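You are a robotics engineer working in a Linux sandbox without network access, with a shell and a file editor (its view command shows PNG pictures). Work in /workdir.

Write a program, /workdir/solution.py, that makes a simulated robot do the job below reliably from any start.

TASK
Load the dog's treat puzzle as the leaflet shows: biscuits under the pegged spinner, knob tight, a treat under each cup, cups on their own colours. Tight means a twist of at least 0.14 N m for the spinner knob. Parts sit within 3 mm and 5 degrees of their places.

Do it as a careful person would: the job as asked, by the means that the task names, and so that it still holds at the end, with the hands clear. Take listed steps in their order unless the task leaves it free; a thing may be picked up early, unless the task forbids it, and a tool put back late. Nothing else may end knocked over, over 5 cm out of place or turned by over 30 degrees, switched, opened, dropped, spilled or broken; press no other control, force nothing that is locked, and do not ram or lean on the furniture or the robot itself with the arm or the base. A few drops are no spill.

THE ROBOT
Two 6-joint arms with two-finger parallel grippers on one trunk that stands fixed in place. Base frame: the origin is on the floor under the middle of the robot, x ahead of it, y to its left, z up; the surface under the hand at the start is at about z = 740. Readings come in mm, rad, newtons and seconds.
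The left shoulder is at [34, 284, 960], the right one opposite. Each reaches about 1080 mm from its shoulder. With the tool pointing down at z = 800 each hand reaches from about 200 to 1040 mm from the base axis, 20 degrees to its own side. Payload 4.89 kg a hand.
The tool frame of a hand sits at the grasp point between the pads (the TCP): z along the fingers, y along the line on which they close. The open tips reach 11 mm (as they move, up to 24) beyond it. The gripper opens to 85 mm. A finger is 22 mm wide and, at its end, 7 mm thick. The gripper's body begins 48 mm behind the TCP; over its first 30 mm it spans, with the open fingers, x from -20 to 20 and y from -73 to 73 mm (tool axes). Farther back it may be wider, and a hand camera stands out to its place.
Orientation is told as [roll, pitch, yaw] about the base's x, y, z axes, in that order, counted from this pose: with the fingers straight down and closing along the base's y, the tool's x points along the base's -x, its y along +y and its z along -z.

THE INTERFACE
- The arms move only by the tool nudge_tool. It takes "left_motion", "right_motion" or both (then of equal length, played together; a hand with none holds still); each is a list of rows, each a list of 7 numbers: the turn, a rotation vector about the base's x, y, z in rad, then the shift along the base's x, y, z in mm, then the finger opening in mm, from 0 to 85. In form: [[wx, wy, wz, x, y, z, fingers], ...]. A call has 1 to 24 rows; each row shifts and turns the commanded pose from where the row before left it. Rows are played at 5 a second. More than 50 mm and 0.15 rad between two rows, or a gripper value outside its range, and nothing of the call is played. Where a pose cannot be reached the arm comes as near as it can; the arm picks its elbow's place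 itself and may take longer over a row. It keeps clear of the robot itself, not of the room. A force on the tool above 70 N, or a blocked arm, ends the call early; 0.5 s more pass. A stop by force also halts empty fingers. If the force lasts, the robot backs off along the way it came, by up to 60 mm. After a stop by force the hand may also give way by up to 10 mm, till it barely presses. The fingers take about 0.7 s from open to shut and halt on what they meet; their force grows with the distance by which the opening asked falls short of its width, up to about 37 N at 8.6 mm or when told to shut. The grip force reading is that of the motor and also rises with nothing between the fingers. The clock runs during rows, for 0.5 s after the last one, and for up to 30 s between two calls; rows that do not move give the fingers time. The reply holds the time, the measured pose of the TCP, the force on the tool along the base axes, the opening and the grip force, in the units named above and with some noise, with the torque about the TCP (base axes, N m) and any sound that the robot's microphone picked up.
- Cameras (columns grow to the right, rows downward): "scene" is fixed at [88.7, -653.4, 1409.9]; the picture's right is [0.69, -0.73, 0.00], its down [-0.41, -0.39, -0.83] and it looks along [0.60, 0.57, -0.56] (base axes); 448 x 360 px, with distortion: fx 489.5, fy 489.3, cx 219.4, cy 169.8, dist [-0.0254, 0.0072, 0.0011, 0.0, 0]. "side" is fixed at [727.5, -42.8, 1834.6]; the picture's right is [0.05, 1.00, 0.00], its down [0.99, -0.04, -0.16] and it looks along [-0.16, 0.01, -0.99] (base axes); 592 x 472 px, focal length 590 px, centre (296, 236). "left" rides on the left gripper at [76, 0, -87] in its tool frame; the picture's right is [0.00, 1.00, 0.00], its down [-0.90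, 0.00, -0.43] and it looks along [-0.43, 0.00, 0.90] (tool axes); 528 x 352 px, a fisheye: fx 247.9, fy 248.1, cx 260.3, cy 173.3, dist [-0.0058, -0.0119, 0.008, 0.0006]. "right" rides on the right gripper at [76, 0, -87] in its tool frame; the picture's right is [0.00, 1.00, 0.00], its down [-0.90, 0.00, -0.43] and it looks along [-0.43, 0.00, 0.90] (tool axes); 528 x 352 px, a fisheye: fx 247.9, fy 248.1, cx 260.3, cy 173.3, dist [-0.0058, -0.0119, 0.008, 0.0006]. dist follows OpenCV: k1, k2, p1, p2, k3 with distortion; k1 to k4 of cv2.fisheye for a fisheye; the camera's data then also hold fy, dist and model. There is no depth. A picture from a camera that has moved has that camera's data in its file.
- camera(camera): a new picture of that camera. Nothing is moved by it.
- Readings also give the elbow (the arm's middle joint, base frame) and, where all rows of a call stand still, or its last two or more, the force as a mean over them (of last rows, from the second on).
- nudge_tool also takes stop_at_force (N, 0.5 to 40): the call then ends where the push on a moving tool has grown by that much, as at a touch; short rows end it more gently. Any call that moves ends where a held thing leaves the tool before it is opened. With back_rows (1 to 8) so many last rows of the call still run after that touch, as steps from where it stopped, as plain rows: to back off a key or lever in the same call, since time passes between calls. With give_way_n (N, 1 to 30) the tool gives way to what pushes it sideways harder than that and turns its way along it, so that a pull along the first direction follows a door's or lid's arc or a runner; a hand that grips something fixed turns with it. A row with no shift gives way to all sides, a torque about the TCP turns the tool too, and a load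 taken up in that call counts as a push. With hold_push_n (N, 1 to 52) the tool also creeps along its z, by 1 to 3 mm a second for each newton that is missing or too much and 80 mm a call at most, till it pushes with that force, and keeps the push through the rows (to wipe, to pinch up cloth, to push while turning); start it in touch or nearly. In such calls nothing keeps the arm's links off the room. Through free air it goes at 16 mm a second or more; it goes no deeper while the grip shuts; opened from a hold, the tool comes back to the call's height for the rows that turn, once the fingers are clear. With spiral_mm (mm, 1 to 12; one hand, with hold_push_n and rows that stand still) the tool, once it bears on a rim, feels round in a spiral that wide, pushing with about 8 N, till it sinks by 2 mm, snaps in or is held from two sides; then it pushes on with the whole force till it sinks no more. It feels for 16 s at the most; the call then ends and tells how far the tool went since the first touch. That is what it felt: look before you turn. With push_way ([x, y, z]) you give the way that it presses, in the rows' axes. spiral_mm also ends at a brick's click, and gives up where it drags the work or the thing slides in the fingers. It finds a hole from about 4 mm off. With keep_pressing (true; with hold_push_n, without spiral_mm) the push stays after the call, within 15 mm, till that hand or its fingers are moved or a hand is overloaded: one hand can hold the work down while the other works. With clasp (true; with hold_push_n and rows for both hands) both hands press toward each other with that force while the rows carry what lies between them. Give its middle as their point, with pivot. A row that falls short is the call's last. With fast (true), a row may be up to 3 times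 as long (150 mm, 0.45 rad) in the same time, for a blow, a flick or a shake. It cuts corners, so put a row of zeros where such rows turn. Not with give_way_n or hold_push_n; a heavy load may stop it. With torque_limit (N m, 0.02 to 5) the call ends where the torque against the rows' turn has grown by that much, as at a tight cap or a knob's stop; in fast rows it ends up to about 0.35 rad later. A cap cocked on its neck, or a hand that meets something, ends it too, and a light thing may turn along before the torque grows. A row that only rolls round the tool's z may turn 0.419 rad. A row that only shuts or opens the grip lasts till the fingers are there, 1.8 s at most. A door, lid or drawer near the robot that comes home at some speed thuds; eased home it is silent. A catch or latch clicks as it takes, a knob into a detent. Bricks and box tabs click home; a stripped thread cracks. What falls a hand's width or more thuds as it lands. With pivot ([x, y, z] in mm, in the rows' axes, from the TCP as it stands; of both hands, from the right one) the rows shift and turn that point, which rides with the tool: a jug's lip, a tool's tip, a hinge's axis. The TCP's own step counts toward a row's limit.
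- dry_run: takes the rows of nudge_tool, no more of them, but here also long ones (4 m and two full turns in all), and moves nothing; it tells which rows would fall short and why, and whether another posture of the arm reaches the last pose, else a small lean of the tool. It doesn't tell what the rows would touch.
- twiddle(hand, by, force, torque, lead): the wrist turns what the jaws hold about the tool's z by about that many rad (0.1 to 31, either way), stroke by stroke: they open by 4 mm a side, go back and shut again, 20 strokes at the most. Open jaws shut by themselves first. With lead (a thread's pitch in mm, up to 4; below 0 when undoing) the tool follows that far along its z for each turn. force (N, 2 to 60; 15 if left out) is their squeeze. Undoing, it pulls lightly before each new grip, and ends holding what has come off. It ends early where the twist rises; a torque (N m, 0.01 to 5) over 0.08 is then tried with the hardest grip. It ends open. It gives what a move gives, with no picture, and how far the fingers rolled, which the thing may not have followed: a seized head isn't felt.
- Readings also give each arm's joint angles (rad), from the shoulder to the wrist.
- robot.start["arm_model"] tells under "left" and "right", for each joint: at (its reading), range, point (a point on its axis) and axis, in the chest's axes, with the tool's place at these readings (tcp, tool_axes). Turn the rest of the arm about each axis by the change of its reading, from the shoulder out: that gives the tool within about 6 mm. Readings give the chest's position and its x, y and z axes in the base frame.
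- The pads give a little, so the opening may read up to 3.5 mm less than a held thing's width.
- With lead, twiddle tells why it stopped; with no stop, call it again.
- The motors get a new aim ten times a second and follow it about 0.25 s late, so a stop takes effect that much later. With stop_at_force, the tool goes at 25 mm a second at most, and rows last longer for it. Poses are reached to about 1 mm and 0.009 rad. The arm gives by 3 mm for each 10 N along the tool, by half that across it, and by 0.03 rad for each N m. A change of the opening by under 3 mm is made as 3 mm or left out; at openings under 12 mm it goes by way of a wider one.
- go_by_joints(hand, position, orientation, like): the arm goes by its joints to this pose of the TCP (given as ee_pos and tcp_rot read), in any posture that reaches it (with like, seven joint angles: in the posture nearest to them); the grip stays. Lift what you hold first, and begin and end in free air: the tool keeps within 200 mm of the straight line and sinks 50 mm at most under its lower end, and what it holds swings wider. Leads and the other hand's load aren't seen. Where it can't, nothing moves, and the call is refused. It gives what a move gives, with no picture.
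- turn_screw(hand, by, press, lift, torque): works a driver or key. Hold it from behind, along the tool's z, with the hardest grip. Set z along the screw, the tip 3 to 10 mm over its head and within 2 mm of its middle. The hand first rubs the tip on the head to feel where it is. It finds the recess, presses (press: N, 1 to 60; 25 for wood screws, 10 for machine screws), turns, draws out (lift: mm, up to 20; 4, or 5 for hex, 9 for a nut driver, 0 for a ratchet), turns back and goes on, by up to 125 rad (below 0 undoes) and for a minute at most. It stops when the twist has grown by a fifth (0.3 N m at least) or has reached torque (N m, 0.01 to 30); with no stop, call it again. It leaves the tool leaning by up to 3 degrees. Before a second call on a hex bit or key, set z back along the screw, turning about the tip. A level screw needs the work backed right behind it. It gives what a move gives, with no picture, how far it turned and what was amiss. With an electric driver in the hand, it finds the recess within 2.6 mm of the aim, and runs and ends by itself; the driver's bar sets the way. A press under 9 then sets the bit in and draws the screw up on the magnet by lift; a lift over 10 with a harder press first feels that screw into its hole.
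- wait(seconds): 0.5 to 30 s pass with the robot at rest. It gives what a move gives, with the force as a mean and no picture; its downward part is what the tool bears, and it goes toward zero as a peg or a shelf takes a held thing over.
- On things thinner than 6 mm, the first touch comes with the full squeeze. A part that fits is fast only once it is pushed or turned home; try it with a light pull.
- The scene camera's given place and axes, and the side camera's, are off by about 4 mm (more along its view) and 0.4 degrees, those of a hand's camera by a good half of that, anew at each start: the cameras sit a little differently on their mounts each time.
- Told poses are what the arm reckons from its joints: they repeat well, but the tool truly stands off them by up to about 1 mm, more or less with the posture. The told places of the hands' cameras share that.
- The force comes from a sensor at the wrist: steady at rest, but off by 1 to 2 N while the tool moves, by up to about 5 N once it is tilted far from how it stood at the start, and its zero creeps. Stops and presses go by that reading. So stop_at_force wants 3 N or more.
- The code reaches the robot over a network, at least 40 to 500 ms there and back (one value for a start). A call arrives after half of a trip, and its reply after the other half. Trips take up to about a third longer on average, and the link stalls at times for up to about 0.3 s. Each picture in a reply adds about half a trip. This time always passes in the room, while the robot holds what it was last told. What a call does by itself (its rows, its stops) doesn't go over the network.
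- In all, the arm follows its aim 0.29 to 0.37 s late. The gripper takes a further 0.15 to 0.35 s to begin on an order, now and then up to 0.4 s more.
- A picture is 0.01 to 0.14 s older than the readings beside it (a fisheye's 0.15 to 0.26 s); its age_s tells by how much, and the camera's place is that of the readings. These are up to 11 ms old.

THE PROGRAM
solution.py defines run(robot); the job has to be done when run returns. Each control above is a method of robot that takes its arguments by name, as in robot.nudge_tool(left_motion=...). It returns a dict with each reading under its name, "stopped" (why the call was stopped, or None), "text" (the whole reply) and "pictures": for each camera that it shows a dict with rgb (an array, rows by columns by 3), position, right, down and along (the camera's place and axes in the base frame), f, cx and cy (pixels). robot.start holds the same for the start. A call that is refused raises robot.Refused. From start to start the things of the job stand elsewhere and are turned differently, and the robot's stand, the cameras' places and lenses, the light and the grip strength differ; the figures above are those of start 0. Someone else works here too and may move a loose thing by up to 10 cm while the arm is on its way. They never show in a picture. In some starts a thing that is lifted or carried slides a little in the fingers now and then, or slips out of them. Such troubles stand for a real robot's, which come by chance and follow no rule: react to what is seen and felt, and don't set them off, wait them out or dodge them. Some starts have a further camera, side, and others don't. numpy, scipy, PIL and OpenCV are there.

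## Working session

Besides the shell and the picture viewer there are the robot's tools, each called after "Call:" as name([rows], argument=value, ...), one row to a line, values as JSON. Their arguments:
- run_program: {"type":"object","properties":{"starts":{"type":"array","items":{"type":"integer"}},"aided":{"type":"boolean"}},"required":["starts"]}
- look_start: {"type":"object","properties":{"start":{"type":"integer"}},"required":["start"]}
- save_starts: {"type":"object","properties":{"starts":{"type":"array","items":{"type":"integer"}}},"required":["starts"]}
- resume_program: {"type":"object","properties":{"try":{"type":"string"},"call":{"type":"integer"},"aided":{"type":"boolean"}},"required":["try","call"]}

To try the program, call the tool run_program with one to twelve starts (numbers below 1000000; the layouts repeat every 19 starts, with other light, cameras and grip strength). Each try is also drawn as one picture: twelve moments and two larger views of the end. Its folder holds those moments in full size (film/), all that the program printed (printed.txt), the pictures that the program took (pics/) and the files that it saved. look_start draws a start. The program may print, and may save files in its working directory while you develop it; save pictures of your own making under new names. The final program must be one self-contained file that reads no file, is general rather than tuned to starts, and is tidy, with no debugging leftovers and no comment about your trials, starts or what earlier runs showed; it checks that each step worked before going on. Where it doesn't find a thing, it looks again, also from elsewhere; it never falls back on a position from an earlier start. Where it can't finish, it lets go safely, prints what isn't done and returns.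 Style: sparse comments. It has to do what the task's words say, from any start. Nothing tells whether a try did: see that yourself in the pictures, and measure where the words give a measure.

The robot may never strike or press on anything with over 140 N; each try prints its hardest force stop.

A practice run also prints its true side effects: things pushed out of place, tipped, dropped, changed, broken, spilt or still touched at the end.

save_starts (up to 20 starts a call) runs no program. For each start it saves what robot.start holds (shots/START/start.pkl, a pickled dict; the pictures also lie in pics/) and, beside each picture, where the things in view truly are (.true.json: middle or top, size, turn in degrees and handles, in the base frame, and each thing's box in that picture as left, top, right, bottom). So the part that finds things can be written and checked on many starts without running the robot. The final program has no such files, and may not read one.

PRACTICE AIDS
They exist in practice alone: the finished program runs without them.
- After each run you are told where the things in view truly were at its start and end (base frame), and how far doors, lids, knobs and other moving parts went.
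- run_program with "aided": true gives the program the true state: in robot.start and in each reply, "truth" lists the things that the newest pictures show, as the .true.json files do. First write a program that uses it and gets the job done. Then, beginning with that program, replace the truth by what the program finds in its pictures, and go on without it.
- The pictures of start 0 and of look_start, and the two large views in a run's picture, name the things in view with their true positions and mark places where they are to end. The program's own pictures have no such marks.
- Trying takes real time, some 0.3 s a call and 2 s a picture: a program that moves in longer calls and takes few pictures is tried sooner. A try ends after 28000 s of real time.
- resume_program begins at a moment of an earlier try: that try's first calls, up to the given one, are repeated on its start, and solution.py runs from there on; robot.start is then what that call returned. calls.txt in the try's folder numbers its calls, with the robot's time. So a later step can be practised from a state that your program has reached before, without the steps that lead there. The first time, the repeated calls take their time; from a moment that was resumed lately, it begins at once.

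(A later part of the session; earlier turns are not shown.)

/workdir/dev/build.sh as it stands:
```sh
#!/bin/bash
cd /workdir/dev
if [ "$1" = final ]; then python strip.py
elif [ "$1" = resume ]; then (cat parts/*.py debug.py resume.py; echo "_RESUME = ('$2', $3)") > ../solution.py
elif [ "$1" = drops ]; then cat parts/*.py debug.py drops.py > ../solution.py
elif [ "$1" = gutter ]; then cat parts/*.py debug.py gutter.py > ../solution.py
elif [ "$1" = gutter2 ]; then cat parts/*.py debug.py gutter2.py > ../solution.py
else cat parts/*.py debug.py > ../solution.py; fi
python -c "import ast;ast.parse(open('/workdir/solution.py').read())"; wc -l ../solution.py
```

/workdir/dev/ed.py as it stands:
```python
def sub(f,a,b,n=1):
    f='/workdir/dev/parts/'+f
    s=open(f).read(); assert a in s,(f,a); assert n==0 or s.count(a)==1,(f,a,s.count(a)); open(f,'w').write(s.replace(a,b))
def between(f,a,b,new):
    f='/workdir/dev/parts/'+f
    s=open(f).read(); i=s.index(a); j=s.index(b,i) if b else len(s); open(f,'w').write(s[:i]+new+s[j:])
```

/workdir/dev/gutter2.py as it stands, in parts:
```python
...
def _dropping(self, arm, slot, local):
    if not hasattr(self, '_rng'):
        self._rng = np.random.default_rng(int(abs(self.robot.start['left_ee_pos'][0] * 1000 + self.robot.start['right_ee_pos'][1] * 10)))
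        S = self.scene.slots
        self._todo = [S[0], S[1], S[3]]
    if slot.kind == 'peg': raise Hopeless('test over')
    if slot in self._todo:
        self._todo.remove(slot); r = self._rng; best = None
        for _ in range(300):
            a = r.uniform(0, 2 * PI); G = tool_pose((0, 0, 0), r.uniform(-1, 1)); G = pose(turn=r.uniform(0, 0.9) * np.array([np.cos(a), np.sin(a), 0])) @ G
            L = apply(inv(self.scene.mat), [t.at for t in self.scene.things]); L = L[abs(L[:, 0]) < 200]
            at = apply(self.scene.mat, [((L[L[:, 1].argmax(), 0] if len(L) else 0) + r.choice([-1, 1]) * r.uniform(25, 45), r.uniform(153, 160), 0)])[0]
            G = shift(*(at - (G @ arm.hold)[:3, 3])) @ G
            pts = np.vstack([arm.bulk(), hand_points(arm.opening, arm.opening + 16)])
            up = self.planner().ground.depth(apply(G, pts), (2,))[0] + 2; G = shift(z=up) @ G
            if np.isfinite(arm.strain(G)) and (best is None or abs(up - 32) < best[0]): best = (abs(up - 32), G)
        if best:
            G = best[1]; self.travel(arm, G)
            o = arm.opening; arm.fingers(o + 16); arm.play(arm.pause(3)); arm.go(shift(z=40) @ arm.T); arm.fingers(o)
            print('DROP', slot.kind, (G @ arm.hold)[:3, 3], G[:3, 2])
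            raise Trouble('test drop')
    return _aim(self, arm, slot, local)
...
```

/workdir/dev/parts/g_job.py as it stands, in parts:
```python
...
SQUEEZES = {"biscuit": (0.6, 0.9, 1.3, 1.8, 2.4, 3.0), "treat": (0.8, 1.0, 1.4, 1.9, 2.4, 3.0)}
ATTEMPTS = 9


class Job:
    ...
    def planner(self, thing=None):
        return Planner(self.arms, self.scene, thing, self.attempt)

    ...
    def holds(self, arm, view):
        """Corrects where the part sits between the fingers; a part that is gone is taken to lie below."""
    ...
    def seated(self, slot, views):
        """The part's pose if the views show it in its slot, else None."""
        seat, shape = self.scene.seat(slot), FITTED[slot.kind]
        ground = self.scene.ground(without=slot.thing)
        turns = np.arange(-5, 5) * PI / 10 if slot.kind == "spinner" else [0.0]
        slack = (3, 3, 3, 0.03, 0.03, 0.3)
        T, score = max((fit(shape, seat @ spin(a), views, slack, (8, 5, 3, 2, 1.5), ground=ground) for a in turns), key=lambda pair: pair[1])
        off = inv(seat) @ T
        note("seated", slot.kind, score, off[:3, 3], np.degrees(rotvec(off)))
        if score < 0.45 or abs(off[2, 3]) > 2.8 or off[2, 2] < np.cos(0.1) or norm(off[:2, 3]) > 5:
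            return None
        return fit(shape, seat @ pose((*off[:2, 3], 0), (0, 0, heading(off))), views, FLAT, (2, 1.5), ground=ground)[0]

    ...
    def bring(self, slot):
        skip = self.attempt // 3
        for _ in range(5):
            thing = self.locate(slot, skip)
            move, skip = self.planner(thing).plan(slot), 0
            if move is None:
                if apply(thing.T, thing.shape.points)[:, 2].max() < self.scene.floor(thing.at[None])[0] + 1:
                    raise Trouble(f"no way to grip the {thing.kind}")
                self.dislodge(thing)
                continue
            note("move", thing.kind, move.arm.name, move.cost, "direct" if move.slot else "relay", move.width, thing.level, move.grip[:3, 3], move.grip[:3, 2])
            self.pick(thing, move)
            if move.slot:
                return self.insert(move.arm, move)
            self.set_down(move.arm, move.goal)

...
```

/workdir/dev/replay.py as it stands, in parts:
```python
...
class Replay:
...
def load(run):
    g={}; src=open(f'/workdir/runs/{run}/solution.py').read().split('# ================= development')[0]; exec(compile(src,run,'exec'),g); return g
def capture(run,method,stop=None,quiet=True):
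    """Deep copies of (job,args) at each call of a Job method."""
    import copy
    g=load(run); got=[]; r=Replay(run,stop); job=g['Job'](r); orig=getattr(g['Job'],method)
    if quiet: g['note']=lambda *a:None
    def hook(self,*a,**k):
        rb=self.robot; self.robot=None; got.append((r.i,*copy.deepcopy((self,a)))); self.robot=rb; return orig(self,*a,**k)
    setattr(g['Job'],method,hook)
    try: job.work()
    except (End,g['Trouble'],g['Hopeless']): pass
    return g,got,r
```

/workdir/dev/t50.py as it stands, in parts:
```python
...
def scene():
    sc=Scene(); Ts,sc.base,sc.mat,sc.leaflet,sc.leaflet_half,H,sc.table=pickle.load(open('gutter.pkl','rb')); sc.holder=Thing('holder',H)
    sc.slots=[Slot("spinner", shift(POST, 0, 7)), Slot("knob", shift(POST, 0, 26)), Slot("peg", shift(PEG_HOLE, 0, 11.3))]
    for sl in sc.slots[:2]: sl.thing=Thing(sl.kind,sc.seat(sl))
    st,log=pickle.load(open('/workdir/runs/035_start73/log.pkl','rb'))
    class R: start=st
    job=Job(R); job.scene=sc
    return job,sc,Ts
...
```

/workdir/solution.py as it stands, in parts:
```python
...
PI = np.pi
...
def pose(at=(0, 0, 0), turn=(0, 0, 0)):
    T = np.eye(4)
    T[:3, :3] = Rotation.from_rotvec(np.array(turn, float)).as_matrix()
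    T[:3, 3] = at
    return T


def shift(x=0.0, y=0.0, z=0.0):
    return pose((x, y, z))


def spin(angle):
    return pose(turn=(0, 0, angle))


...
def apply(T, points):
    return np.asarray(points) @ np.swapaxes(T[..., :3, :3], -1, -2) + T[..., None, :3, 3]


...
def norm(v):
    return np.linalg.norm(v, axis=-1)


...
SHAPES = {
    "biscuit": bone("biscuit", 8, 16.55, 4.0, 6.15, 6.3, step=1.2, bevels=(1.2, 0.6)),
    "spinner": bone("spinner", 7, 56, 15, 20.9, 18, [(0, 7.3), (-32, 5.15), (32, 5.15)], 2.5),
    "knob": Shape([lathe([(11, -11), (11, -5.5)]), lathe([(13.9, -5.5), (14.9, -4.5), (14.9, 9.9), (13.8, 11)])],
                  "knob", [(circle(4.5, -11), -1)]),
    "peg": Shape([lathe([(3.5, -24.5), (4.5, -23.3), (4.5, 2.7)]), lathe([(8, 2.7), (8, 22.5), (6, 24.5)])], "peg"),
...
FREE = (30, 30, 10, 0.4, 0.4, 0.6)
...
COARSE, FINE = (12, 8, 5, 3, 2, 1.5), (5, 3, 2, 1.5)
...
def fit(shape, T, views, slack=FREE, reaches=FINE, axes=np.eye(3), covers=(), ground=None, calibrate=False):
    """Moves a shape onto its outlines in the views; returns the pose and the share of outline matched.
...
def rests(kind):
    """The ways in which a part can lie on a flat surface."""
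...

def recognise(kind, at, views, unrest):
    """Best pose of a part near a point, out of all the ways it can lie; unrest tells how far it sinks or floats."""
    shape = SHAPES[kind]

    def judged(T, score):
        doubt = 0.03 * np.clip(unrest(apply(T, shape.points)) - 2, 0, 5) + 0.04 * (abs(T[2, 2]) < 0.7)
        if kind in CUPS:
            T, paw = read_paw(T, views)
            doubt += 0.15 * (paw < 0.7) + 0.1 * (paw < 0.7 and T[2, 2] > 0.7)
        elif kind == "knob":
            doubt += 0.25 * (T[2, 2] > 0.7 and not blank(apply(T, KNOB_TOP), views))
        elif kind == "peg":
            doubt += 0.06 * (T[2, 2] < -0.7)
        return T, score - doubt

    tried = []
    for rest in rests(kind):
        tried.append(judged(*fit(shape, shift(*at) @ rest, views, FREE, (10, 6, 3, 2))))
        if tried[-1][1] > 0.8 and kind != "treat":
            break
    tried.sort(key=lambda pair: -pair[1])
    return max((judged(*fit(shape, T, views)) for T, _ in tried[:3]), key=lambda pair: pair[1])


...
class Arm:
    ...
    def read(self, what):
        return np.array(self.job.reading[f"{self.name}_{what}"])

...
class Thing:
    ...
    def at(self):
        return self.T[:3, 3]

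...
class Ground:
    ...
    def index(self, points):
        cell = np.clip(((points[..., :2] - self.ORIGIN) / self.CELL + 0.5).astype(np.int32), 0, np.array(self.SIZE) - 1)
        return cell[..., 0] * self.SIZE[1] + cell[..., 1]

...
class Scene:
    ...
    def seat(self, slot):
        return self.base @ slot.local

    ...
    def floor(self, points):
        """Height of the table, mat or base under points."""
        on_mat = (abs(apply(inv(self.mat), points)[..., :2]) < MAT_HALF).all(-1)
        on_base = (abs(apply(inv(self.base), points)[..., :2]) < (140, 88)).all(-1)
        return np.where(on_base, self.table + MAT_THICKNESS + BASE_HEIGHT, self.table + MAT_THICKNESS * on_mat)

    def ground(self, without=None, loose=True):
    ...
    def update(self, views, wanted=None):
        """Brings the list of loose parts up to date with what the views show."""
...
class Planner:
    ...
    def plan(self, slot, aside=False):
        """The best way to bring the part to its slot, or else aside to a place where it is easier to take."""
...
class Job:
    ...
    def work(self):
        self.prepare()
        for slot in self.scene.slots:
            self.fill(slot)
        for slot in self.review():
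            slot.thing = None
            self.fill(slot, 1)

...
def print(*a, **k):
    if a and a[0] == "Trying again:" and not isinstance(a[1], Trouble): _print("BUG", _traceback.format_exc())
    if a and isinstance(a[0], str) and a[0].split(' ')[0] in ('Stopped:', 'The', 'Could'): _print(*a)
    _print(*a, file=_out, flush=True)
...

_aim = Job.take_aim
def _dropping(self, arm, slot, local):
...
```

```bash
cd /workdir/dev && cat > t59.py <<'EOF'
"""Flat against on-edge for every biscuit sighting, hold and seat of a logged run."""
import sys,os,pickle
from replay import *
np.set_printoptions(suppress=True,precision=2,linewidth=200)
run,stop=sys.argv[1],int(sys.argv[2])
g={}; src=open(f'/workdir/runs/{run}/solution.py').read()
main=src.split('# ================= development')[0]; tail=src[src.index('_aim = Job.take_aim'):] if '_aim = Job.take_aim' in src else ''
exec(compile(main+tail,run,'exec'),g); g['note']=lambda *a:None; g['print']=lambda *a:None
r=Replay(run,stop); job=g['Job'](r); globals().update({k:g[k] for k in 'fit shift pose PI SHAPES COARSE FREE apply norm rests inv'.split()})
EDGE=pose(turn=(PI/2,0,0)); B=SHAPES['biscuit']
def truth(at):
    for n,k,o in r.log[:r.i][::-1]:
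        c=[t for t in o.get('truth',[]) if 'biscuit' in t['name'] and 'centre' in t and norm(np.array(t['centre'])-at)<12]
        if c: return c[0]['tilt']
rec=g['recognise']
def rec2(kind,at,views,unrest):
    T,s=rec(kind,at,views,unrest)
    if kind=='biscuit' and s>0.5 and len(views)==2:
        a=fit(B,T,views); b=fit(B,fit(B,T@EDGE,views,FREE,(6,3,2))[0],views)
        co=[round(fit(B,shift(*at)@R,views,FREE,(10,6,3,2))[1],2) for R in rests(kind)] if s<0.75 else ''
        print(run,r.i,f'see true {truth(T[:3,3])} up {abs(T[2,2]):.1f} {s:.2f} raw {a[1]:.2f} other {b[1]:.2f} up {abs(b[0][2,2]):.1f}',co)
    return T,s
g['recognise']=rec2
seated=g['Job'].seated
def seated2(self,slot,views):
    T=seated(self,slot,views)
    if slot.kind=='biscuit' and T is not None:
        G=self.scene.ground(without=slot.thing); sl=(3,3,3,0.03,0.03,0.3); seat=self.scene.seat(slot)
        a,b=(fit(B,S,views,sl,(8,5,3,2,1.5),ground=G)[1] for S in (seat,shift(z=2)@seat@EDGE))
        print(run,r.i,f'seat true {truth(T[:3,3])} flat {a:.2f} edge {b:.2f}')
    return T
g['Job'].seated=seated2
try: job.work()
except (End,g['Hopeless']): pass
EOF
(timeout 560 python t59.py 041_start93 300 > /tmp/a.out 2>&1 &); timeout 560 python t59.py 041_start97 260 > /tmp/b.out 2>&1; sleep 45; cat /tmp/a.out /tmp/b.out
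```

```text
041_start93 41 see true 0 up 1.0 0.88 raw 0.87 other 0.66 up 0.2 
041_start93 62 see true 90 up 1.0 0.63 raw 0.62 other 0.67 up 0.1 [0.24, 0.62, 0.65, 0.63, 0.48, 0.63, 0.66, 0.46]
041_start93 66 see true 90 up 0.0 0.61 raw 0.64 other 0.59 up 1.0 [0.34, 0.51, 0.59, 0.48, 0.37, 0.32, 0.63, 0.51]
041_start93 75 see true 90 up 0.0 0.60 raw 0.64 other 0.56 up 1.0 [0.13, 0.4, 0.56, 0.51, 0.12, 0.33, 0.64, 0.5]
041_start93 84 see true 90 up 1.0 0.66 raw 0.66 other 0.69 up 0.0 [0.23, 0.49, 0.63, 0.53, 0.18, 0.46, 0.71, 0.55]
041_start93 93 see true 90 up 0.0 0.68 raw 0.71 other 0.67 up 1.0 [0.06, 0.56, 0.66, 0.62, 0.05, 0.49, 0.71, 0.44]
041_start93 102 see true 90 up 0.1 0.69 raw 0.72 other 0.66 up 1.0 [0.22, 0.57, 0.63, 0.62, 0.06, 0.53, 0.71, 0.5]
041_start93 119 see true 90 up 1.0 0.73 raw 0.72 other 0.75 up 0.0 [0.26, 0.66, 0.69, 0.69, 0.22, 0.62, 0.75, 0.55]
041_start93 141 see true 90 up 0.0 0.78 raw 0.82 other 0.75 up 1.0 
041_start93 160 see true 90 up 0.0 0.70 raw 0.73 other 0.49 up 1.0 [0.0, 0.47, 0.48, 0.44, 0.0, 0.62, 0.71, 0.57]
041_start93 179 see true 0 up 1.0 0.65 raw 0.65 other 0.63 up 0.1 [0.18, 0.15, 0.62, 0.63, 0.22, 0.33, 0.6, 0.58]
041_start93 197 seat true 0 flat 0.94 edge 0.66
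041_start93 201 see true 0 up 1.0 0.85 raw 0.84 other 0.66 up 0.2 
041_start93 222 see true 90 up 0.0 0.74 raw 0.78 other 0.76 up 1.0 [0.54, 0.75, 0.76, 0.71, 0.32, 0.67, 0.79, 0.61]
041_start93 226 see true 90 up 1.0 0.69 raw 0.68 other 0.72 up 0.0 [0.34, 0.67, 0.68, 0.68, 0.04, 0.64, 0.73, 0.57]
041_start93 261 seat true 90 flat 0.71 edge 0.96
041_start93 270 seat true 90 flat 0.65 edge 0.92
041_start93 279 seat true 90 flat 0.64 edge 0.95
041_start93 288 seat true 90 flat 0.66 edge 0.95
041_start93 297 seat true 90 flat 0.64 edge 0.96
041_start97 41 see true 0 up 1.0 0.72 raw 0.72 other 0.65 up 0.1 [0.15, 0.1, 0.67, 0.67, 0.26, 0.07, 0.64, 0.63]
041_start97 64 see true 0 up 1.0 0.59 raw 0.59 other 0.56 up 0.2 [0.18, 0.25, 0.57, 0.48, 0.25, 0.29, 0.52, 0.45]
041_start97 73 see true 0 up 1.0 0.59 raw 0.58 other 0.59 up 0.1 [0.1, 0.35, 0.56, 0.53, 0.22, 0.52, 0.56, 0.5]
041_start97 92 seat true 0 flat 0.93 edge 0.64
041_start97 96 see true 0 up 1.0 0.63 raw 0.63 other 0.52 up 0.0 [0.18, 0.58, 0.18, 0.07, 0.25, 0.5, 0.23, 0.11]
041_start97 117 see true 0 up 0.3 0.52 raw 0.58 other 0.49 up 0.9 [0.25, 0.37, 0.49, 0.38, 0.24, 0.4, 0.54, 0.42]
041_start97 121 see true 0 up 1.0 0.67 raw 0.67 other 0.53 up 0.0 [0.09, 0.28, 0.65, 0.27, 0.1, 0.27, 0.51, 0.26]
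041_start97 134 see true 0 up 1.0 0.65 raw 0.65 other 0.56 up 0.1 [0.12, 0.27, 0.65, 0.21, 0.12, 0.28, 0.5, 0.27]
041_start97 143 see true 0 up 0.1 0.51 raw 0.54 other 0.50 up 1.0 [0.09, 0.39, 0.43, 0.26, 0.09, 0.52, 0.57, 0.42]
041_start97 152 see true 0 up 0.1 0.58 raw 0.61 other 0.55 up 1.0 [0.15, 0.58, 0.57, 0.32, 0.09, 0.54, 0.58, 0.39]
041_start97 161 see true 0 up 0.1 0.58 raw 0.62 other 0.54 up 1.0 [0.1, 0.51, 0.52, 0.42, 0.19, 0.54, 0.6, 0.46]
041_start97 188 see true 0 up 1.0 0.82 raw 0.82 other 0.62 up 0.0 
041_start97 209 seat true 0 flat 0.83 edge 0.65
041_start97 218 seat true 0 flat 0.86 edge 0.67
```

```bash
cd /workdir/dev && python - <<'EOF'
s=open('t59.py').read()
a=s.index("rec=g['recognise']"); b=s.index("try: job.work()")
s=s[:a]+'''holds=g['Job'].holds
def holds2(self,arm,view):
    if arm.held.kind=='biscuit':
        tool=arm.T; start=tool@arm.hold
        slack=(2,0.5,0.3,0.005,0.005,0.005) if arm.held.level else (2,0.5,0.6,0.01,0.04,0.01)
        s0=fit(B,start,[view],slack,(6,4,2,1.5),tool[:3,:3])[1]
        o=[fit(B,S,[view],(3,0.5,6,0.01,0.2,0.03),COARSE,tool[:3,:3]) for S in (start,start@EDGE)]
        if s0>0.3: print(run,r.i,f'true {truth(start[:3,3])} believed up {abs(start[2,2]):.1f} tight {s0:.2f} wide {o[0][1]:.2f} tipped {o[1][1]:.2f}',flush=True)
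    return holds(self,arm,view)
g['Job'].holds=holds2
'''+s[b:]
open('t60.py','w').write(s)
EOF
(timeout 570 python t60.py 041_start93 260 > /tmp/a.out 2>&1; timeout 300 python t60.py 041_start99 140 >> /tmp/a.out 2>&1 ) & (for r in "041_start97 215" "041_start94 130" "041_start110 130"; do timeout 250 python t60.py $r; done > /tmp/b.out 2>&1) & sleep 500; cat /tmp/a.out /tmp/b.out
```

```text
041_start93 152 true 90 believed up 0.0 tight 0.95 wide 0.95 tipped 0.80
041_start93 171 true 1 believed up 1.0 tight 0.80 wide 0.79 tipped 0.53
041_start93 189 true 0 believed up 1.0 tight 0.92 wide 0.93 tipped 0.86
041_start93 253 true 93 believed up 1.0 tight 0.77 wide 0.86 tipped 0.91
041_start99 78 true 0 believed up 1.0 tight 0.95 wide 0.96 tipped 0.91
041_start99 127 true 0 believed up 1.0 tight 0.94 wide 0.94 tipped 0.88
041_start97 84 true 0 believed up 1.0 tight 0.81 wide 0.78 tipped 0.81
041_start97 172 true 8 believed up 0.0 tight 0.41 wide 0.83 tipped 0.96
041_start97 200 true 0 believed up 1.0 tight 0.83 wide 0.86 tipped 0.78
041_start94 77 true 0 believed up 1.0 tight 0.92 wide 0.94 tipped 0.84
041_start94 124 true 0 believed up 1.0 tight 0.92 wide 0.92 tipped 0.84
041_start110 84 true 1 believed up 1.0 tight 0.80 wide 0.94 tipped 0.77
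```

```bash
cd /workdir/dev && cat > /tmp/e.py <<'EOF'
from ed import *
sub('g_job.py','''        turns = np.arange(-5, 5) * PI / 10 if slot.kind == "spinner" else [0.0]
''','''        ways = {"spinner": [spin(k * PI / 10) for k in range(-5, 5)], "biscuit": [spin(0), ON_EDGE]}.get(slot.kind, [spin(0)])
''')
sub('g_job.py',"fit(shape, seat @ spin(a), views, slack, (8, 5, 3, 2, 1.5), ground=ground) for a in turns)","fit(shape, seat @ way, views, slack, (8, 5, 3, 2, 1.5), ground=ground) for way in ways)")
sub('g_job.py','''ATTEMPTS = 9
''','''ON_EDGE = pose((0, 0, 2), (PI / 2, 0, 0))
ATTEMPTS = 9
''')
sub('g_job.py','''            move, skip = self.planner(thing).plan(slot), 0
            if move is None:
                if apply(thing.T, thing.shape.points)[:, 2].max() < self.scene.floor(thing.at[None])[0] + 1:''','''            floor = self.scene.floor(thing.at[None])[0]
            # Off the mat, a biscuit on its edge looks like a flat one.
            move, skip = self.planner(thing).plan(slot, aside=thing.kind == "biscuit" and floor <= self.scene.table), 0
            if move is None:
                if apply(thing.T, thing.shape.points)[:, 2].max() < floor + 1:''')
EOF
PYTHONPATH=. python /tmp/e.py; ./build.sh gutter2; sed -i 's/self._todo = \[S\[0\], S\[1\], S\[3\]\]/self._todo = [S[0], S[1]]/; s/slot.kind == .peg.: raise/slot.kind == "knob": raise/' gutter2.py; ./build.sh gutter2; tail -22 ../solution.py | head -8 | cut -c1-140
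```

```text
1731 ../solution.py
1731 ../solution.py
    if not hasattr(self, '_rng'):
        self._rng = np.random.default_rng(int(abs(self.robot.start['left_ee_pos'][0] * 1000 + self.robot.start['right_ee_pos'][1] * 10)))
        S = self.scene.slots
        self._todo = [S[0], S[1]]
    if slot.kind == "knob": raise Hopeless('test over')
    if slot in self._todo:
        self._todo.remove(slot); r = self._rng; best = None
        for _ in range(300):
```

Call:
run_program(starts=[93,97,100,98,101,96], aided=true)

```text
start 93: the program ran to its end; ended at 698 s after 354 calls; force stops 0; side effects: none; picture: runs/042_start93/film.png
truly, at the start (base frame, mm): treat puzzle base middle [790.0, 110.0, 775.0], turned -90.0 degrees; bone biscuit middle [650.0, 388.0, 756.0], turned 65.0 degrees; bone biscuit middle [712.0, 489.0, 756.0], turned -134.0 degrees; bone spinner middle [828.0, 476.0, 755.0], turned -132.0 degrees; lock peg middle [921.0, 152.0, 772.0], turned 99.0 degrees; round treat middle [919.0, -138.0, 756.0], turned 53.0 degrees; red paw cup middle [761.0, -277.0, 765.0], turned -166.0 degrees; round treat middle [828.0, -122.0, 756.0], turned 171.0 degrees; orange paw cup middle [649.0, 41.0, 766.0], turned 136.0 degrees; round treat middle [727.0, -214.0, 756.0], turned 149.0 degrees; blue paw cup middle [627.0, -124.0, 764.0], turned -17.0 degrees; spinner knob middle [837.0, 342.0, 759.0], turned 70.0 degrees; grey feeding mat middle [780.0, 110.0, 754.0], turned -90.0 degrees
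truly, at the end (base frame, mm): treat puzzle base middle [790.0, 110.0, 775.0], turned -90.0 degrees; bone biscuit middle [790.0, 206.0, 766.0], turned 0.0 degrees; bone biscuit middle [790.0, 94.0, 766.0], turned 180.0 degrees; bone spinner middle [791.0, 150.0, 783.0], turned 90.0 degrees; lock peg middle [921.0, 152.0, 772.0], turned 99.0 degrees; round treat middle [919.0, -138.0, 756.0], turned 53.0 degrees; red paw cup middle [761.0, -277.0, 765.0], turned -166.0 degrees; round treat middle [828.0, -122.0, 756.0], turned 171.0 degrees; orange paw cup middle [649.0, 41.0, 766.0], turned 136.0 degrees; round treat middle [727.0, -214.0, 756.0], turned 149.0 degrees; blue paw cup middle [627.0, -124.0, 764.0], turned -17.0 degrees; spinner knob middle [833.0, 342.0, 759.0], turned 59.0 degrees
Stopped: test over. Not done: knob, peg, treat, treat, treat, blue, orange, red.
calls 354 pics 101

start 97: the program ran to its end; ended at 506 s after 273 calls; force stops 0; side effects: none; picture: runs/042_start97/film.png
truly, at the start (base frame, mm): treat puzzle base middle [698.0, 93.0, 775.0], turned 90.0 degrees; bone biscuit middle [821.0, 324.0, 756.0], turned -133.0 degrees; bone biscuit middle [580.0, 283.0, 756.0], turned 115.0 degrees; bone spinner middle [728.0, 333.0, 755.0], turned -91.0 degrees; lock peg middle [798.0, -224.0, 772.0], turned 74.0 degrees; round treat middle [820.0, 118.0, 756.0], turned 29.0 degrees; red paw cup middle [720.0, -180.0, 766.0], turned -160.0 degrees; round treat middle [531.0, -230.0, 756.0], turned 171.0 degrees; orange paw cup middle [701.0, -93.0, 766.0], turned 97.0 degrees; round treat middle [648.0, -116.0, 756.0], turned -55.0 degrees; blue paw cup middle [755.0, -302.0, 766.0], turned -142.0 degrees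; spinner knob middle [567.0, 80.0, 759.0], turned -153.0 degrees; grey feeding mat middle [679.0, 71.0, 754.0], turned -91.0 degrees
truly, at the end (base frame, mm): treat puzzle base middle [698.0, 93.0, 775.0], turned 90.0 degrees; bone biscuit middle [699.0, 109.0, 766.0], turned 179.0 degrees; bone biscuit middle [697.0, -2.0, 766.0], turned 0.0 degrees; bone spinner middle [698.0, 53.0, 783.0], turned 90.0 degrees; lock peg middle [798.0, -224.0, 772.0], turned 74.0 degrees; round treat middle [820.0, 118.0, 756.0], turned 29.0 degrees; red paw cup middle [720.0, -180.0, 766.0], turned -160.0 degrees; round treat middle [531.0, -230.0, 756.0], turned 171.0 degrees; orange paw cup middle [701.0, -93.0, 766.0], turned 97.0 degrees; round treat middle [648.0, -116.0, 756.0], turned -55.0 degrees; blue paw cup middle [755.0, -302.0, 766.0], turned -142.0 degrees; spinner knob middle [560.0, -138.0, 759.0], turned -175.0 degrees
Stopped: test over. Not done: knob, peg, treat, treat, treat, blue, orange, red.
calls 273 pics 80

start 100: the program ran to its end; ended at 675 s after 325 calls; force stops 0; side effects: none; picture: runs/042_start100/film.png
truly, at the start (base frame, mm): treat puzzle base middle [790.0, 47.0, 775.0], turned -90.0 degrees; bone biscuit middle [633.0, 206.0, 755.0], turned -136.0 degrees; bone biscuit middle [704.0, 403.0, 756.0], turned 11.0 degrees; bone spinner middle [738.0, 283.0, 755.0], turned -102.0 degrees; lock peg middle [917.0, -99.0, 772.0], turned 0.0 degrees; round treat middle [915.0, -58.0, 756.0], turned -34.0 degrees; red paw cup middle [797.0, -310.0, 766.0], turned 60.0 degrees; round treat middle [621.0, 118.0, 750.0], turned -89.0 degrees; orange paw cup middle [778.0, -157.0, 766.0], turned 96.0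 degrees; round treat middle [875.0, -296.0, 756.0], turned 49.0 degrees; blue paw cup middle [652.0, -273.0, 766.0], turned 32.0 degrees; spinner knob middle [916.0, 19.0, 759.0], turned 155.0 degrees; grey feeding mat middle [780.0, 47.0, 754.0], turned -90.0 degrees
truly, at the end (base frame, mm): treat puzzle base middle [790.0, 47.0, 775.0], turned -90.0 degrees; bone biscuit middle [790.0, 30.0, 766.0], turned 179.0 degrees; bone biscuit middle [790.0, 144.0, 766.0], turned 177.0 degrees; bone spinner middle [791.0, 87.0, 783.0], turned 90.0 degrees; lock peg middle [917.0, -99.0, 772.0], turned 0.0 degrees; round treat middle [915.0, -58.0, 756.0], turned -34.0 degrees; red paw cup middle [797.0, -310.0, 766.0], turned 60.0 degrees; round treat middle [621.0, 118.0, 750.0], turned -89.0 degrees; orange paw cup middle [778.0, -157.0, 766.0], turned 96.0 degrees; round treat middle [875.0, -296.0, 756.0], turned 49.0 degrees; blue paw cup middle [652.0, -273.0, 766.0], turned 32.0 degrees; spinner knob middle [830.0, -233.0, 759.0], turned 131.0 degrees
Stopped: test over. Not done: knob, peg, treat, treat, treat, blue, orange, red.
calls 325 pics 89

start 98: the program ran to its end; ended at 571 s after 295 calls; force stops 0; side effects: none; picture: runs/042_start98/film.png
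truly, at the start (base frame, mm): treat puzzle base middle [841.0, 3.0, 775.0], turned -90.0 degrees; bone biscuit middle [791.0, 231.0, 756.0], turned -165.0 degrees; bone biscuit middle [956.0, 314.0, 756.0], turned -130.0 degrees; bone spinner middle [679.0, 214.0, 754.0], turned -92.0 degrees; lock peg middle [963.0, 134.0, 772.0], turned 178.0 degrees; round treat middle [687.0, -294.0, 756.0], turned 180.0 degrees; red paw cup middle [702.0, -102.0, 766.0], turned 72.0 degrees; round treat middle [902.0, -206.0, 756.0], turned -113.0 degrees; orange paw cup middle [717.0, -362.0, 766.0], turned 162.0 degrees; round treat middle [721.0, -10.0, 756.0], turned 37.0 degrees; blue paw cup middle [929.0, -327.0, 766.0], turned 35.0 degrees; spinner knob middle [713.0, 93.0, 759.0], turned 13.0 degrees; grey feeding mat middle [831.0, 3.0, 754.0], turned -90.0 degrees
truly, at the end (base frame, mm): treat puzzle base middle [841.0, 3.0, 775.0], turned -90.0 degrees; bone biscuit middle [841.0, 99.0, 766.0], turned 180.0 degrees; bone biscuit middle [841.0, -13.0, 766.0], turned -2.0 degrees; bone spinner middle [841.0, 43.0, 783.0], turned -90.0 degrees; lock peg middle [842.0, 299.0, 772.0], turned 168.0 degrees; round treat middle [687.0, -294.0, 756.0], turned 180.0 degrees; red paw cup middle [702.0, -102.0, 766.0], turned 72.0 degrees; round treat middle [902.0, -206.0, 756.0], turned -113.0 degrees; orange paw cup middle [717.0, -362.0, 766.0], turned 162.0 degrees; round treat middle [721.0, -10.0, 756.0], turned 37.0 degrees; blue paw cup middle [929.0, -327.0, 766.0], turned 35.0 degrees; spinner knob middle [719.0, 307.0, 759.0], turned 24.0 degrees
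Stopped: test over. Not done: knob, peg, treat, treat, treat, blue, orange, red.
calls 295 pics 85

start 101: the program ran to its end; ended at 460 s after 234 calls; force stops 0; side effects: none; picture: runs/042_start101/film.png
truly, at the start (base frame, mm): treat puzzle base middle [789.0, 68.0, 775.0], turned -90.0 degrees; bone biscuit middle [734.0, 442.0, 756.0], turned 25.0 degrees; bone biscuit middle [808.0, 253.0, 756.0], turned -29.0 degrees; bone spinner middle [900.0, 384.0, 755.0], turned -136.0 degrees; lock peg middle [750.0, -119.0, 772.0], turned 140.0 degrees; round treat middle [867.0, -292.0, 756.0], turned 135.0 degrees; red paw cup middle [919.0, -248.0, 766.0], turned -6.0 degrees; round treat middle [658.0, -88.0, 756.0], turned 114.0 degrees; orange paw cup middle [804.0, -128.0, 766.0], turned 79.0 degrees; round treat middle [805.0, -242.0, 756.0], turned -42.0 degrees; blue paw cup middle [620.0, 87.0, 763.0], turned 80.0 degrees; spinner knob middle [673.0, 391.0, 759.0], turned 32.0 degrees; grey feeding mat middle [779.0, 68.0, 754.0], turned -90.0 degrees
truly, at the end (base frame, mm): treat puzzle base middle [789.0, 68.0, 775.0], turned -90.0 degrees; bone biscuit middle [790.0, 165.0, 766.0], turned -179.0 degrees; bone biscuit middle [790.0, 52.0, 766.0], turned 0.0 degrees; bone spinner middle [789.0, 108.0, 783.0], turned 89.0 degrees; lock peg middle [750.0, -119.0, 772.0], turned 140.0 degrees; round treat middle [867.0, -292.0, 756.0], turned 135.0 degrees; red paw cup middle [919.0, -248.0, 766.0], turned -6.0 degrees; round treat middle [658.0, -88.0, 756.0], turned 114.0 degrees; orange paw cup middle [804.0, -128.0, 766.0], turned 79.0 degrees; round treat middle [805.0, -242.0, 756.0], turned -42.0 degrees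; blue paw cup middle [620.0, 87.0, 763.0], turned 80.0 degrees; spinner knob middle [748.0, 348.0, 759.0], turned 17.0 degrees
Stopped: test over. Not done: knob, peg, treat, treat, treat, blue, orange, red.
calls 234 pics 67

start 96: the program ran to its end; ended at 493 s after 244 calls; force stops 0; side effects: none; picture: runs/042_start96/film.png
truly, at the start (base frame, mm): treat puzzle base middle [835.0, 133.0, 775.0], turned -89.0 degrees; bone biscuit middle [685.0, 126.0, 756.0], turned 151.0 degrees; bone biscuit middle [714.0, 430.0, 756.0], turned -138.0 degrees; bone spinner middle [867.0, 468.0, 755.0], turned -166.0 degrees; lock peg middle [900.0, -228.0, 772.0], turned 59.0 degrees; round treat middle [748.0, -234.0, 756.0], turned 119.0 degrees; red paw cup middle [917.0, -120.0, 766.0], turned 41.0 degrees; round treat middle [771.0, -165.0, 756.0], turned 39.0 degrees; orange paw cup middle [668.0, -146.0, 762.0], turned 114.0 degrees; round treat middle [945.0, -228.0, 756.0], turned 114.0 degrees; blue paw cup middle [837.0, -230.0, 766.0], turned -2.0 degrees; spinner knob middle [696.0, 485.0, 759.0], turned -107.0 degrees; grey feeding mat middle [825.0, 133.0, 754.0], turned -89.0 degrees
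truly, at the end (base frame, mm): treat puzzle base middle [835.0, 133.0, 775.0], turned -89.0 degrees; bone biscuit middle [832.0, 230.0, 766.0], turned -2.0 degrees; bone biscuit middle [836.0, 117.0, 766.0], turned -1.0 degrees; bone spinner middle [834.0, 172.0, 783.0], turned 92.0 degrees; lock peg middle [900.0, -228.0, 772.0], turned 59.0 degrees; round treat middle [748.0, -234.0, 756.0], turned 119.0 degrees; red paw cup middle [917.0, -120.0, 766.0], turned 41.0 degrees; round treat middle [771.0, -165.0, 756.0], turned 39.0 degrees; orange paw cup middle [668.0, -146.0, 762.0], turned 114.0 degrees; round treat middle [945.0, -228.0, 756.0], turned 114.0 degrees; blue paw cup middle [837.0, -230.0, 766.0], turned -2.0 degrees; spinner knob middle [764.0, 482.0, 759.0], turned -105.0 degrees
Stopped: test over. Not done: knob, peg, treat, treat, treat, blue, orange, red.
calls 244 pics 70
```

```bash
cd /workdir/dev && ./build.sh final && cp ../solution.py final_v4.py && rm -rf /tmp/parts_v4 && cp -r parts /tmp/parts_v4 && cd .. && grep -nE "note\(|truth|pickle|open\(|debug|DROP |test |start [0-9]" solution.py; python -m pyflakes solution.py 2>&1 | head; diff dev/final_v3.py solution.py | grep -E '^>' | cut -c1-190
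```

```text
1640 ../solution.py
153:# Least and greatest area that a part shows, in square mm.
639:        """Closes to squeeze mm under a part's width, with the shortest run-up; tells whether the width is right."""
python3.13: No module named pyflakes
>     """A part at a pose; a score of 0 means that it is only presumed to lie there."""
> 
>             again, new = self.candidates(kind, views, [t for t in self.things if t.kind == kind and t.score and t is not wanted])
>         for thing in sorted(self.things, key=lambda thing: not thing.score):
>             if apart and sum(t.kind == thing.kind for t in others) < COUNTS[thing.kind] + (thing.score > 0):
> # Where the pads can bear: turn of the grip, width, places along the part, lowest and highest point.
> SIDES, LENGTH, FACES = (0, 0, 0), (0, 0, PI / 2), (PI / 2, 0, 0)
> FLANKS = {"biscuit": [(LENGTH, 45.7, (-4, 4), -8, 8), (SIDES, 20.3, (16.7,), -8, 8), (SIDES, 20.3, (-16.7,), -8, 8)],
>           "spinner": [(SIDES, 36, (-8, -4, 0, 4, 8), -7, 7)],
>           "knob": [(SIDES, 29.8, (0,), -4.5, 9.5), (FACES, 22, (0,), -10, 10)],
>           "peg": [(SIDES, 16, (0,), 2.7, 22.5), (SIDES, 9, (0,), -23, -3)],
>           "treat": [(SIDES, 20, (0,), -6.6, 6.6), (FACES, 17, (0,), -7.5, 7.5)],
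>           **{colour: [(SIDES, 41.4, (0,), -10, 15)] for colour in CUPS}}
>             wider = apply(inv(pose(turn=turn) @ tip), SHAPES[kind].points)
>             wider = (abs(wider[:, 0]) < 12) & (abs(wider[:, 1]) > width / 2 + 1) & (wider[:, 2] < 1)
>             if bite > 4.2 and not wider.any() and (kind != "spinner" or abs(lean) < 0.7):
>                 rows.append((turns @ pose(turn=turn) @ tip @ shift(z=-tip_reach(width)), cost, lean == across == 0))
>     def plan(self, slot, aside=False):
>         """The best way to bring the part to its slot, or else aside to a place where it is easier to take."""
>             options.append((self.cheapest(slot, aside), T))
>     def cheapest(self, slot, aside):
>             if able.any() and not aside:
>     def gutter_run(self):
>         """For a part in the gap before the leaflet: cost, arm and the way of shut fingers that push it out at an end."""
>         leaflet, end, hand = self.scene.leaflet, self.scene.leaflet_half + 45, hand_points(0, 0)
>         part = apply(inv(leaflet) @ self.thing.T, self.thing.shape.points)
>         options = [(np.inf, None, None)]
>         if abs(part[:, 0]).min() > end - 15 or part[:, 1].max() < -30:
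>             return options[0]
>         for way, across, lean, turn in product((-1, 1), (-7, -12, -18), (0, 0.3, 0.5, 0.62, 0.74), (0, -PI / 2, PI / 2)):
>             start = (way * part[:, 0]).min() - 20
>             tool = tool_pose((0, across, 0), PI / 2, lean) @ spin(turn) @ shift(z=-tip_reach(0))
>             poses = np.array([leaflet @ shift(way * x) @ tool for x in np.linspace(start, end, 30)])
>             poses[:, 2, 3] += self.rise(poses, hand)[0].max() + 1
>             miss = norm((apply(inv(leaflet) @ poses[0], hand) - part.mean(0))[:, 1:]).min()
>             if miss < 0.7 * self.thing.shape.core:
>                 extra = (end - start) / 50 + miss + 4 * self.variety()
>                 options += zip(self.rate(poses, 0, 0, 0).max(1) + extra, self.arms, [poses] * 2)
>         return min(options, key=lambda option: option[0])
> 
> ON_EDGE = pose((0, 0, 2), (PI / 2, 0, 0))
>     def examine(self, wanted):
>         """Takes a close look at a known part; None if it is not there."""
>         scene, before = self.scene, self.scene.things
>         scene.update(self.close_up(wanted.at, wanted), wanted)
>         for thing in scene.things:
>             if thing.kind == wanted.kind and thing not in before and norm(thing.at - wanted.at) < 30 and thing.score > 0.5:
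>                 scene.settle(thing)
>                 return thing
>         return None
> 
>             known.sort(key=lambda thing: (0 < thing.score < 0.55, norm(thing.at - seat)))
>             thing = self.examine(known[0 if norm(known[0].at - seat) < 40 else skip % len(known)])
>             if thing:
>                 return thing
>             thing.T, thing.score = shift(z=self.scene.ground().depth(apply(start, thing.shape.skin))[0]) @ start, 0.0
>             thing.T, thing.score = arm.T @ arm.hold, 0.0
>     def push(self, thing, arm, poses):
>         arm.opening = 0.0
>         self.travel(arm, shift(z=40) @ poses[0])
>         if arm.feel(poses[0]) > 3:
>             raise Trouble(f"the fingers met something beside the {thing.kind}")
>         arm.feel(poses[-1], 6, 5)
>         thing.T, thing.score = shift(*(arm.T - poses[0])[:3, 3]) @ thing.T, 0.0
>         arm.go(shift(z=40) @ arm.T, step=10)
> 
>     def set_aside(self, wanted):
>         thing = self.examine(wanted)
>         move = thing and self.planner(thing).plan(self.scene.slot_of(thing.kind), aside=True)
>         if move:
>             self.pick(thing, move)
>             self.set_down(move.arm, move.goal)
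>         return bool(move)
> 
>     def dislodge(self, thing):
>         """Frees a part that cannot be gripped where it lies, by shifting it or what hems it in."""
>         cost, arm, poses = self.planner(thing).gutter_run()
>         if np.isfinite(cost):
>             return self.push(thing, arm, poses)
>         near = [other for other in self.scene.things if other is not thing and norm(other.at - thing.at) < 90]
>         near.sort(key=lambda other: norm(other.at - thing.at))
>         if self.attempt < 2 or not any(self.set_aside(other) for other in near):
>             self.drag(thing, self.planner(thing).way_out(), np.arange(8) * PI / 4)
> 
>         ways = {"spinner": [spin(k * PI / 10) for k in range(-5, 5)], "biscuit": [spin(0), ON_EDGE]}.get(slot.kind, [spin(0)])
>         T, score = max((fit(shape, seat @ way, views, slack, (8, 5, 3, 2, 1.5), ground=ground) for way in ways), key=lambda pair: pair[1])
>             floor = self.scene.floor(thing.at[None])[0]
>             # Off the mat, a biscuit on its edge looks like a flat one.
>             move, skip = self.planner(thing).plan(slot, aside=thing.kind == "biscuit" and floor <= self.scene.table), 0
>                 if apply(thing.T, thing.shape.points)[:, 2].max() < floor + 1:
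>                 self.dislodge(thing)
```

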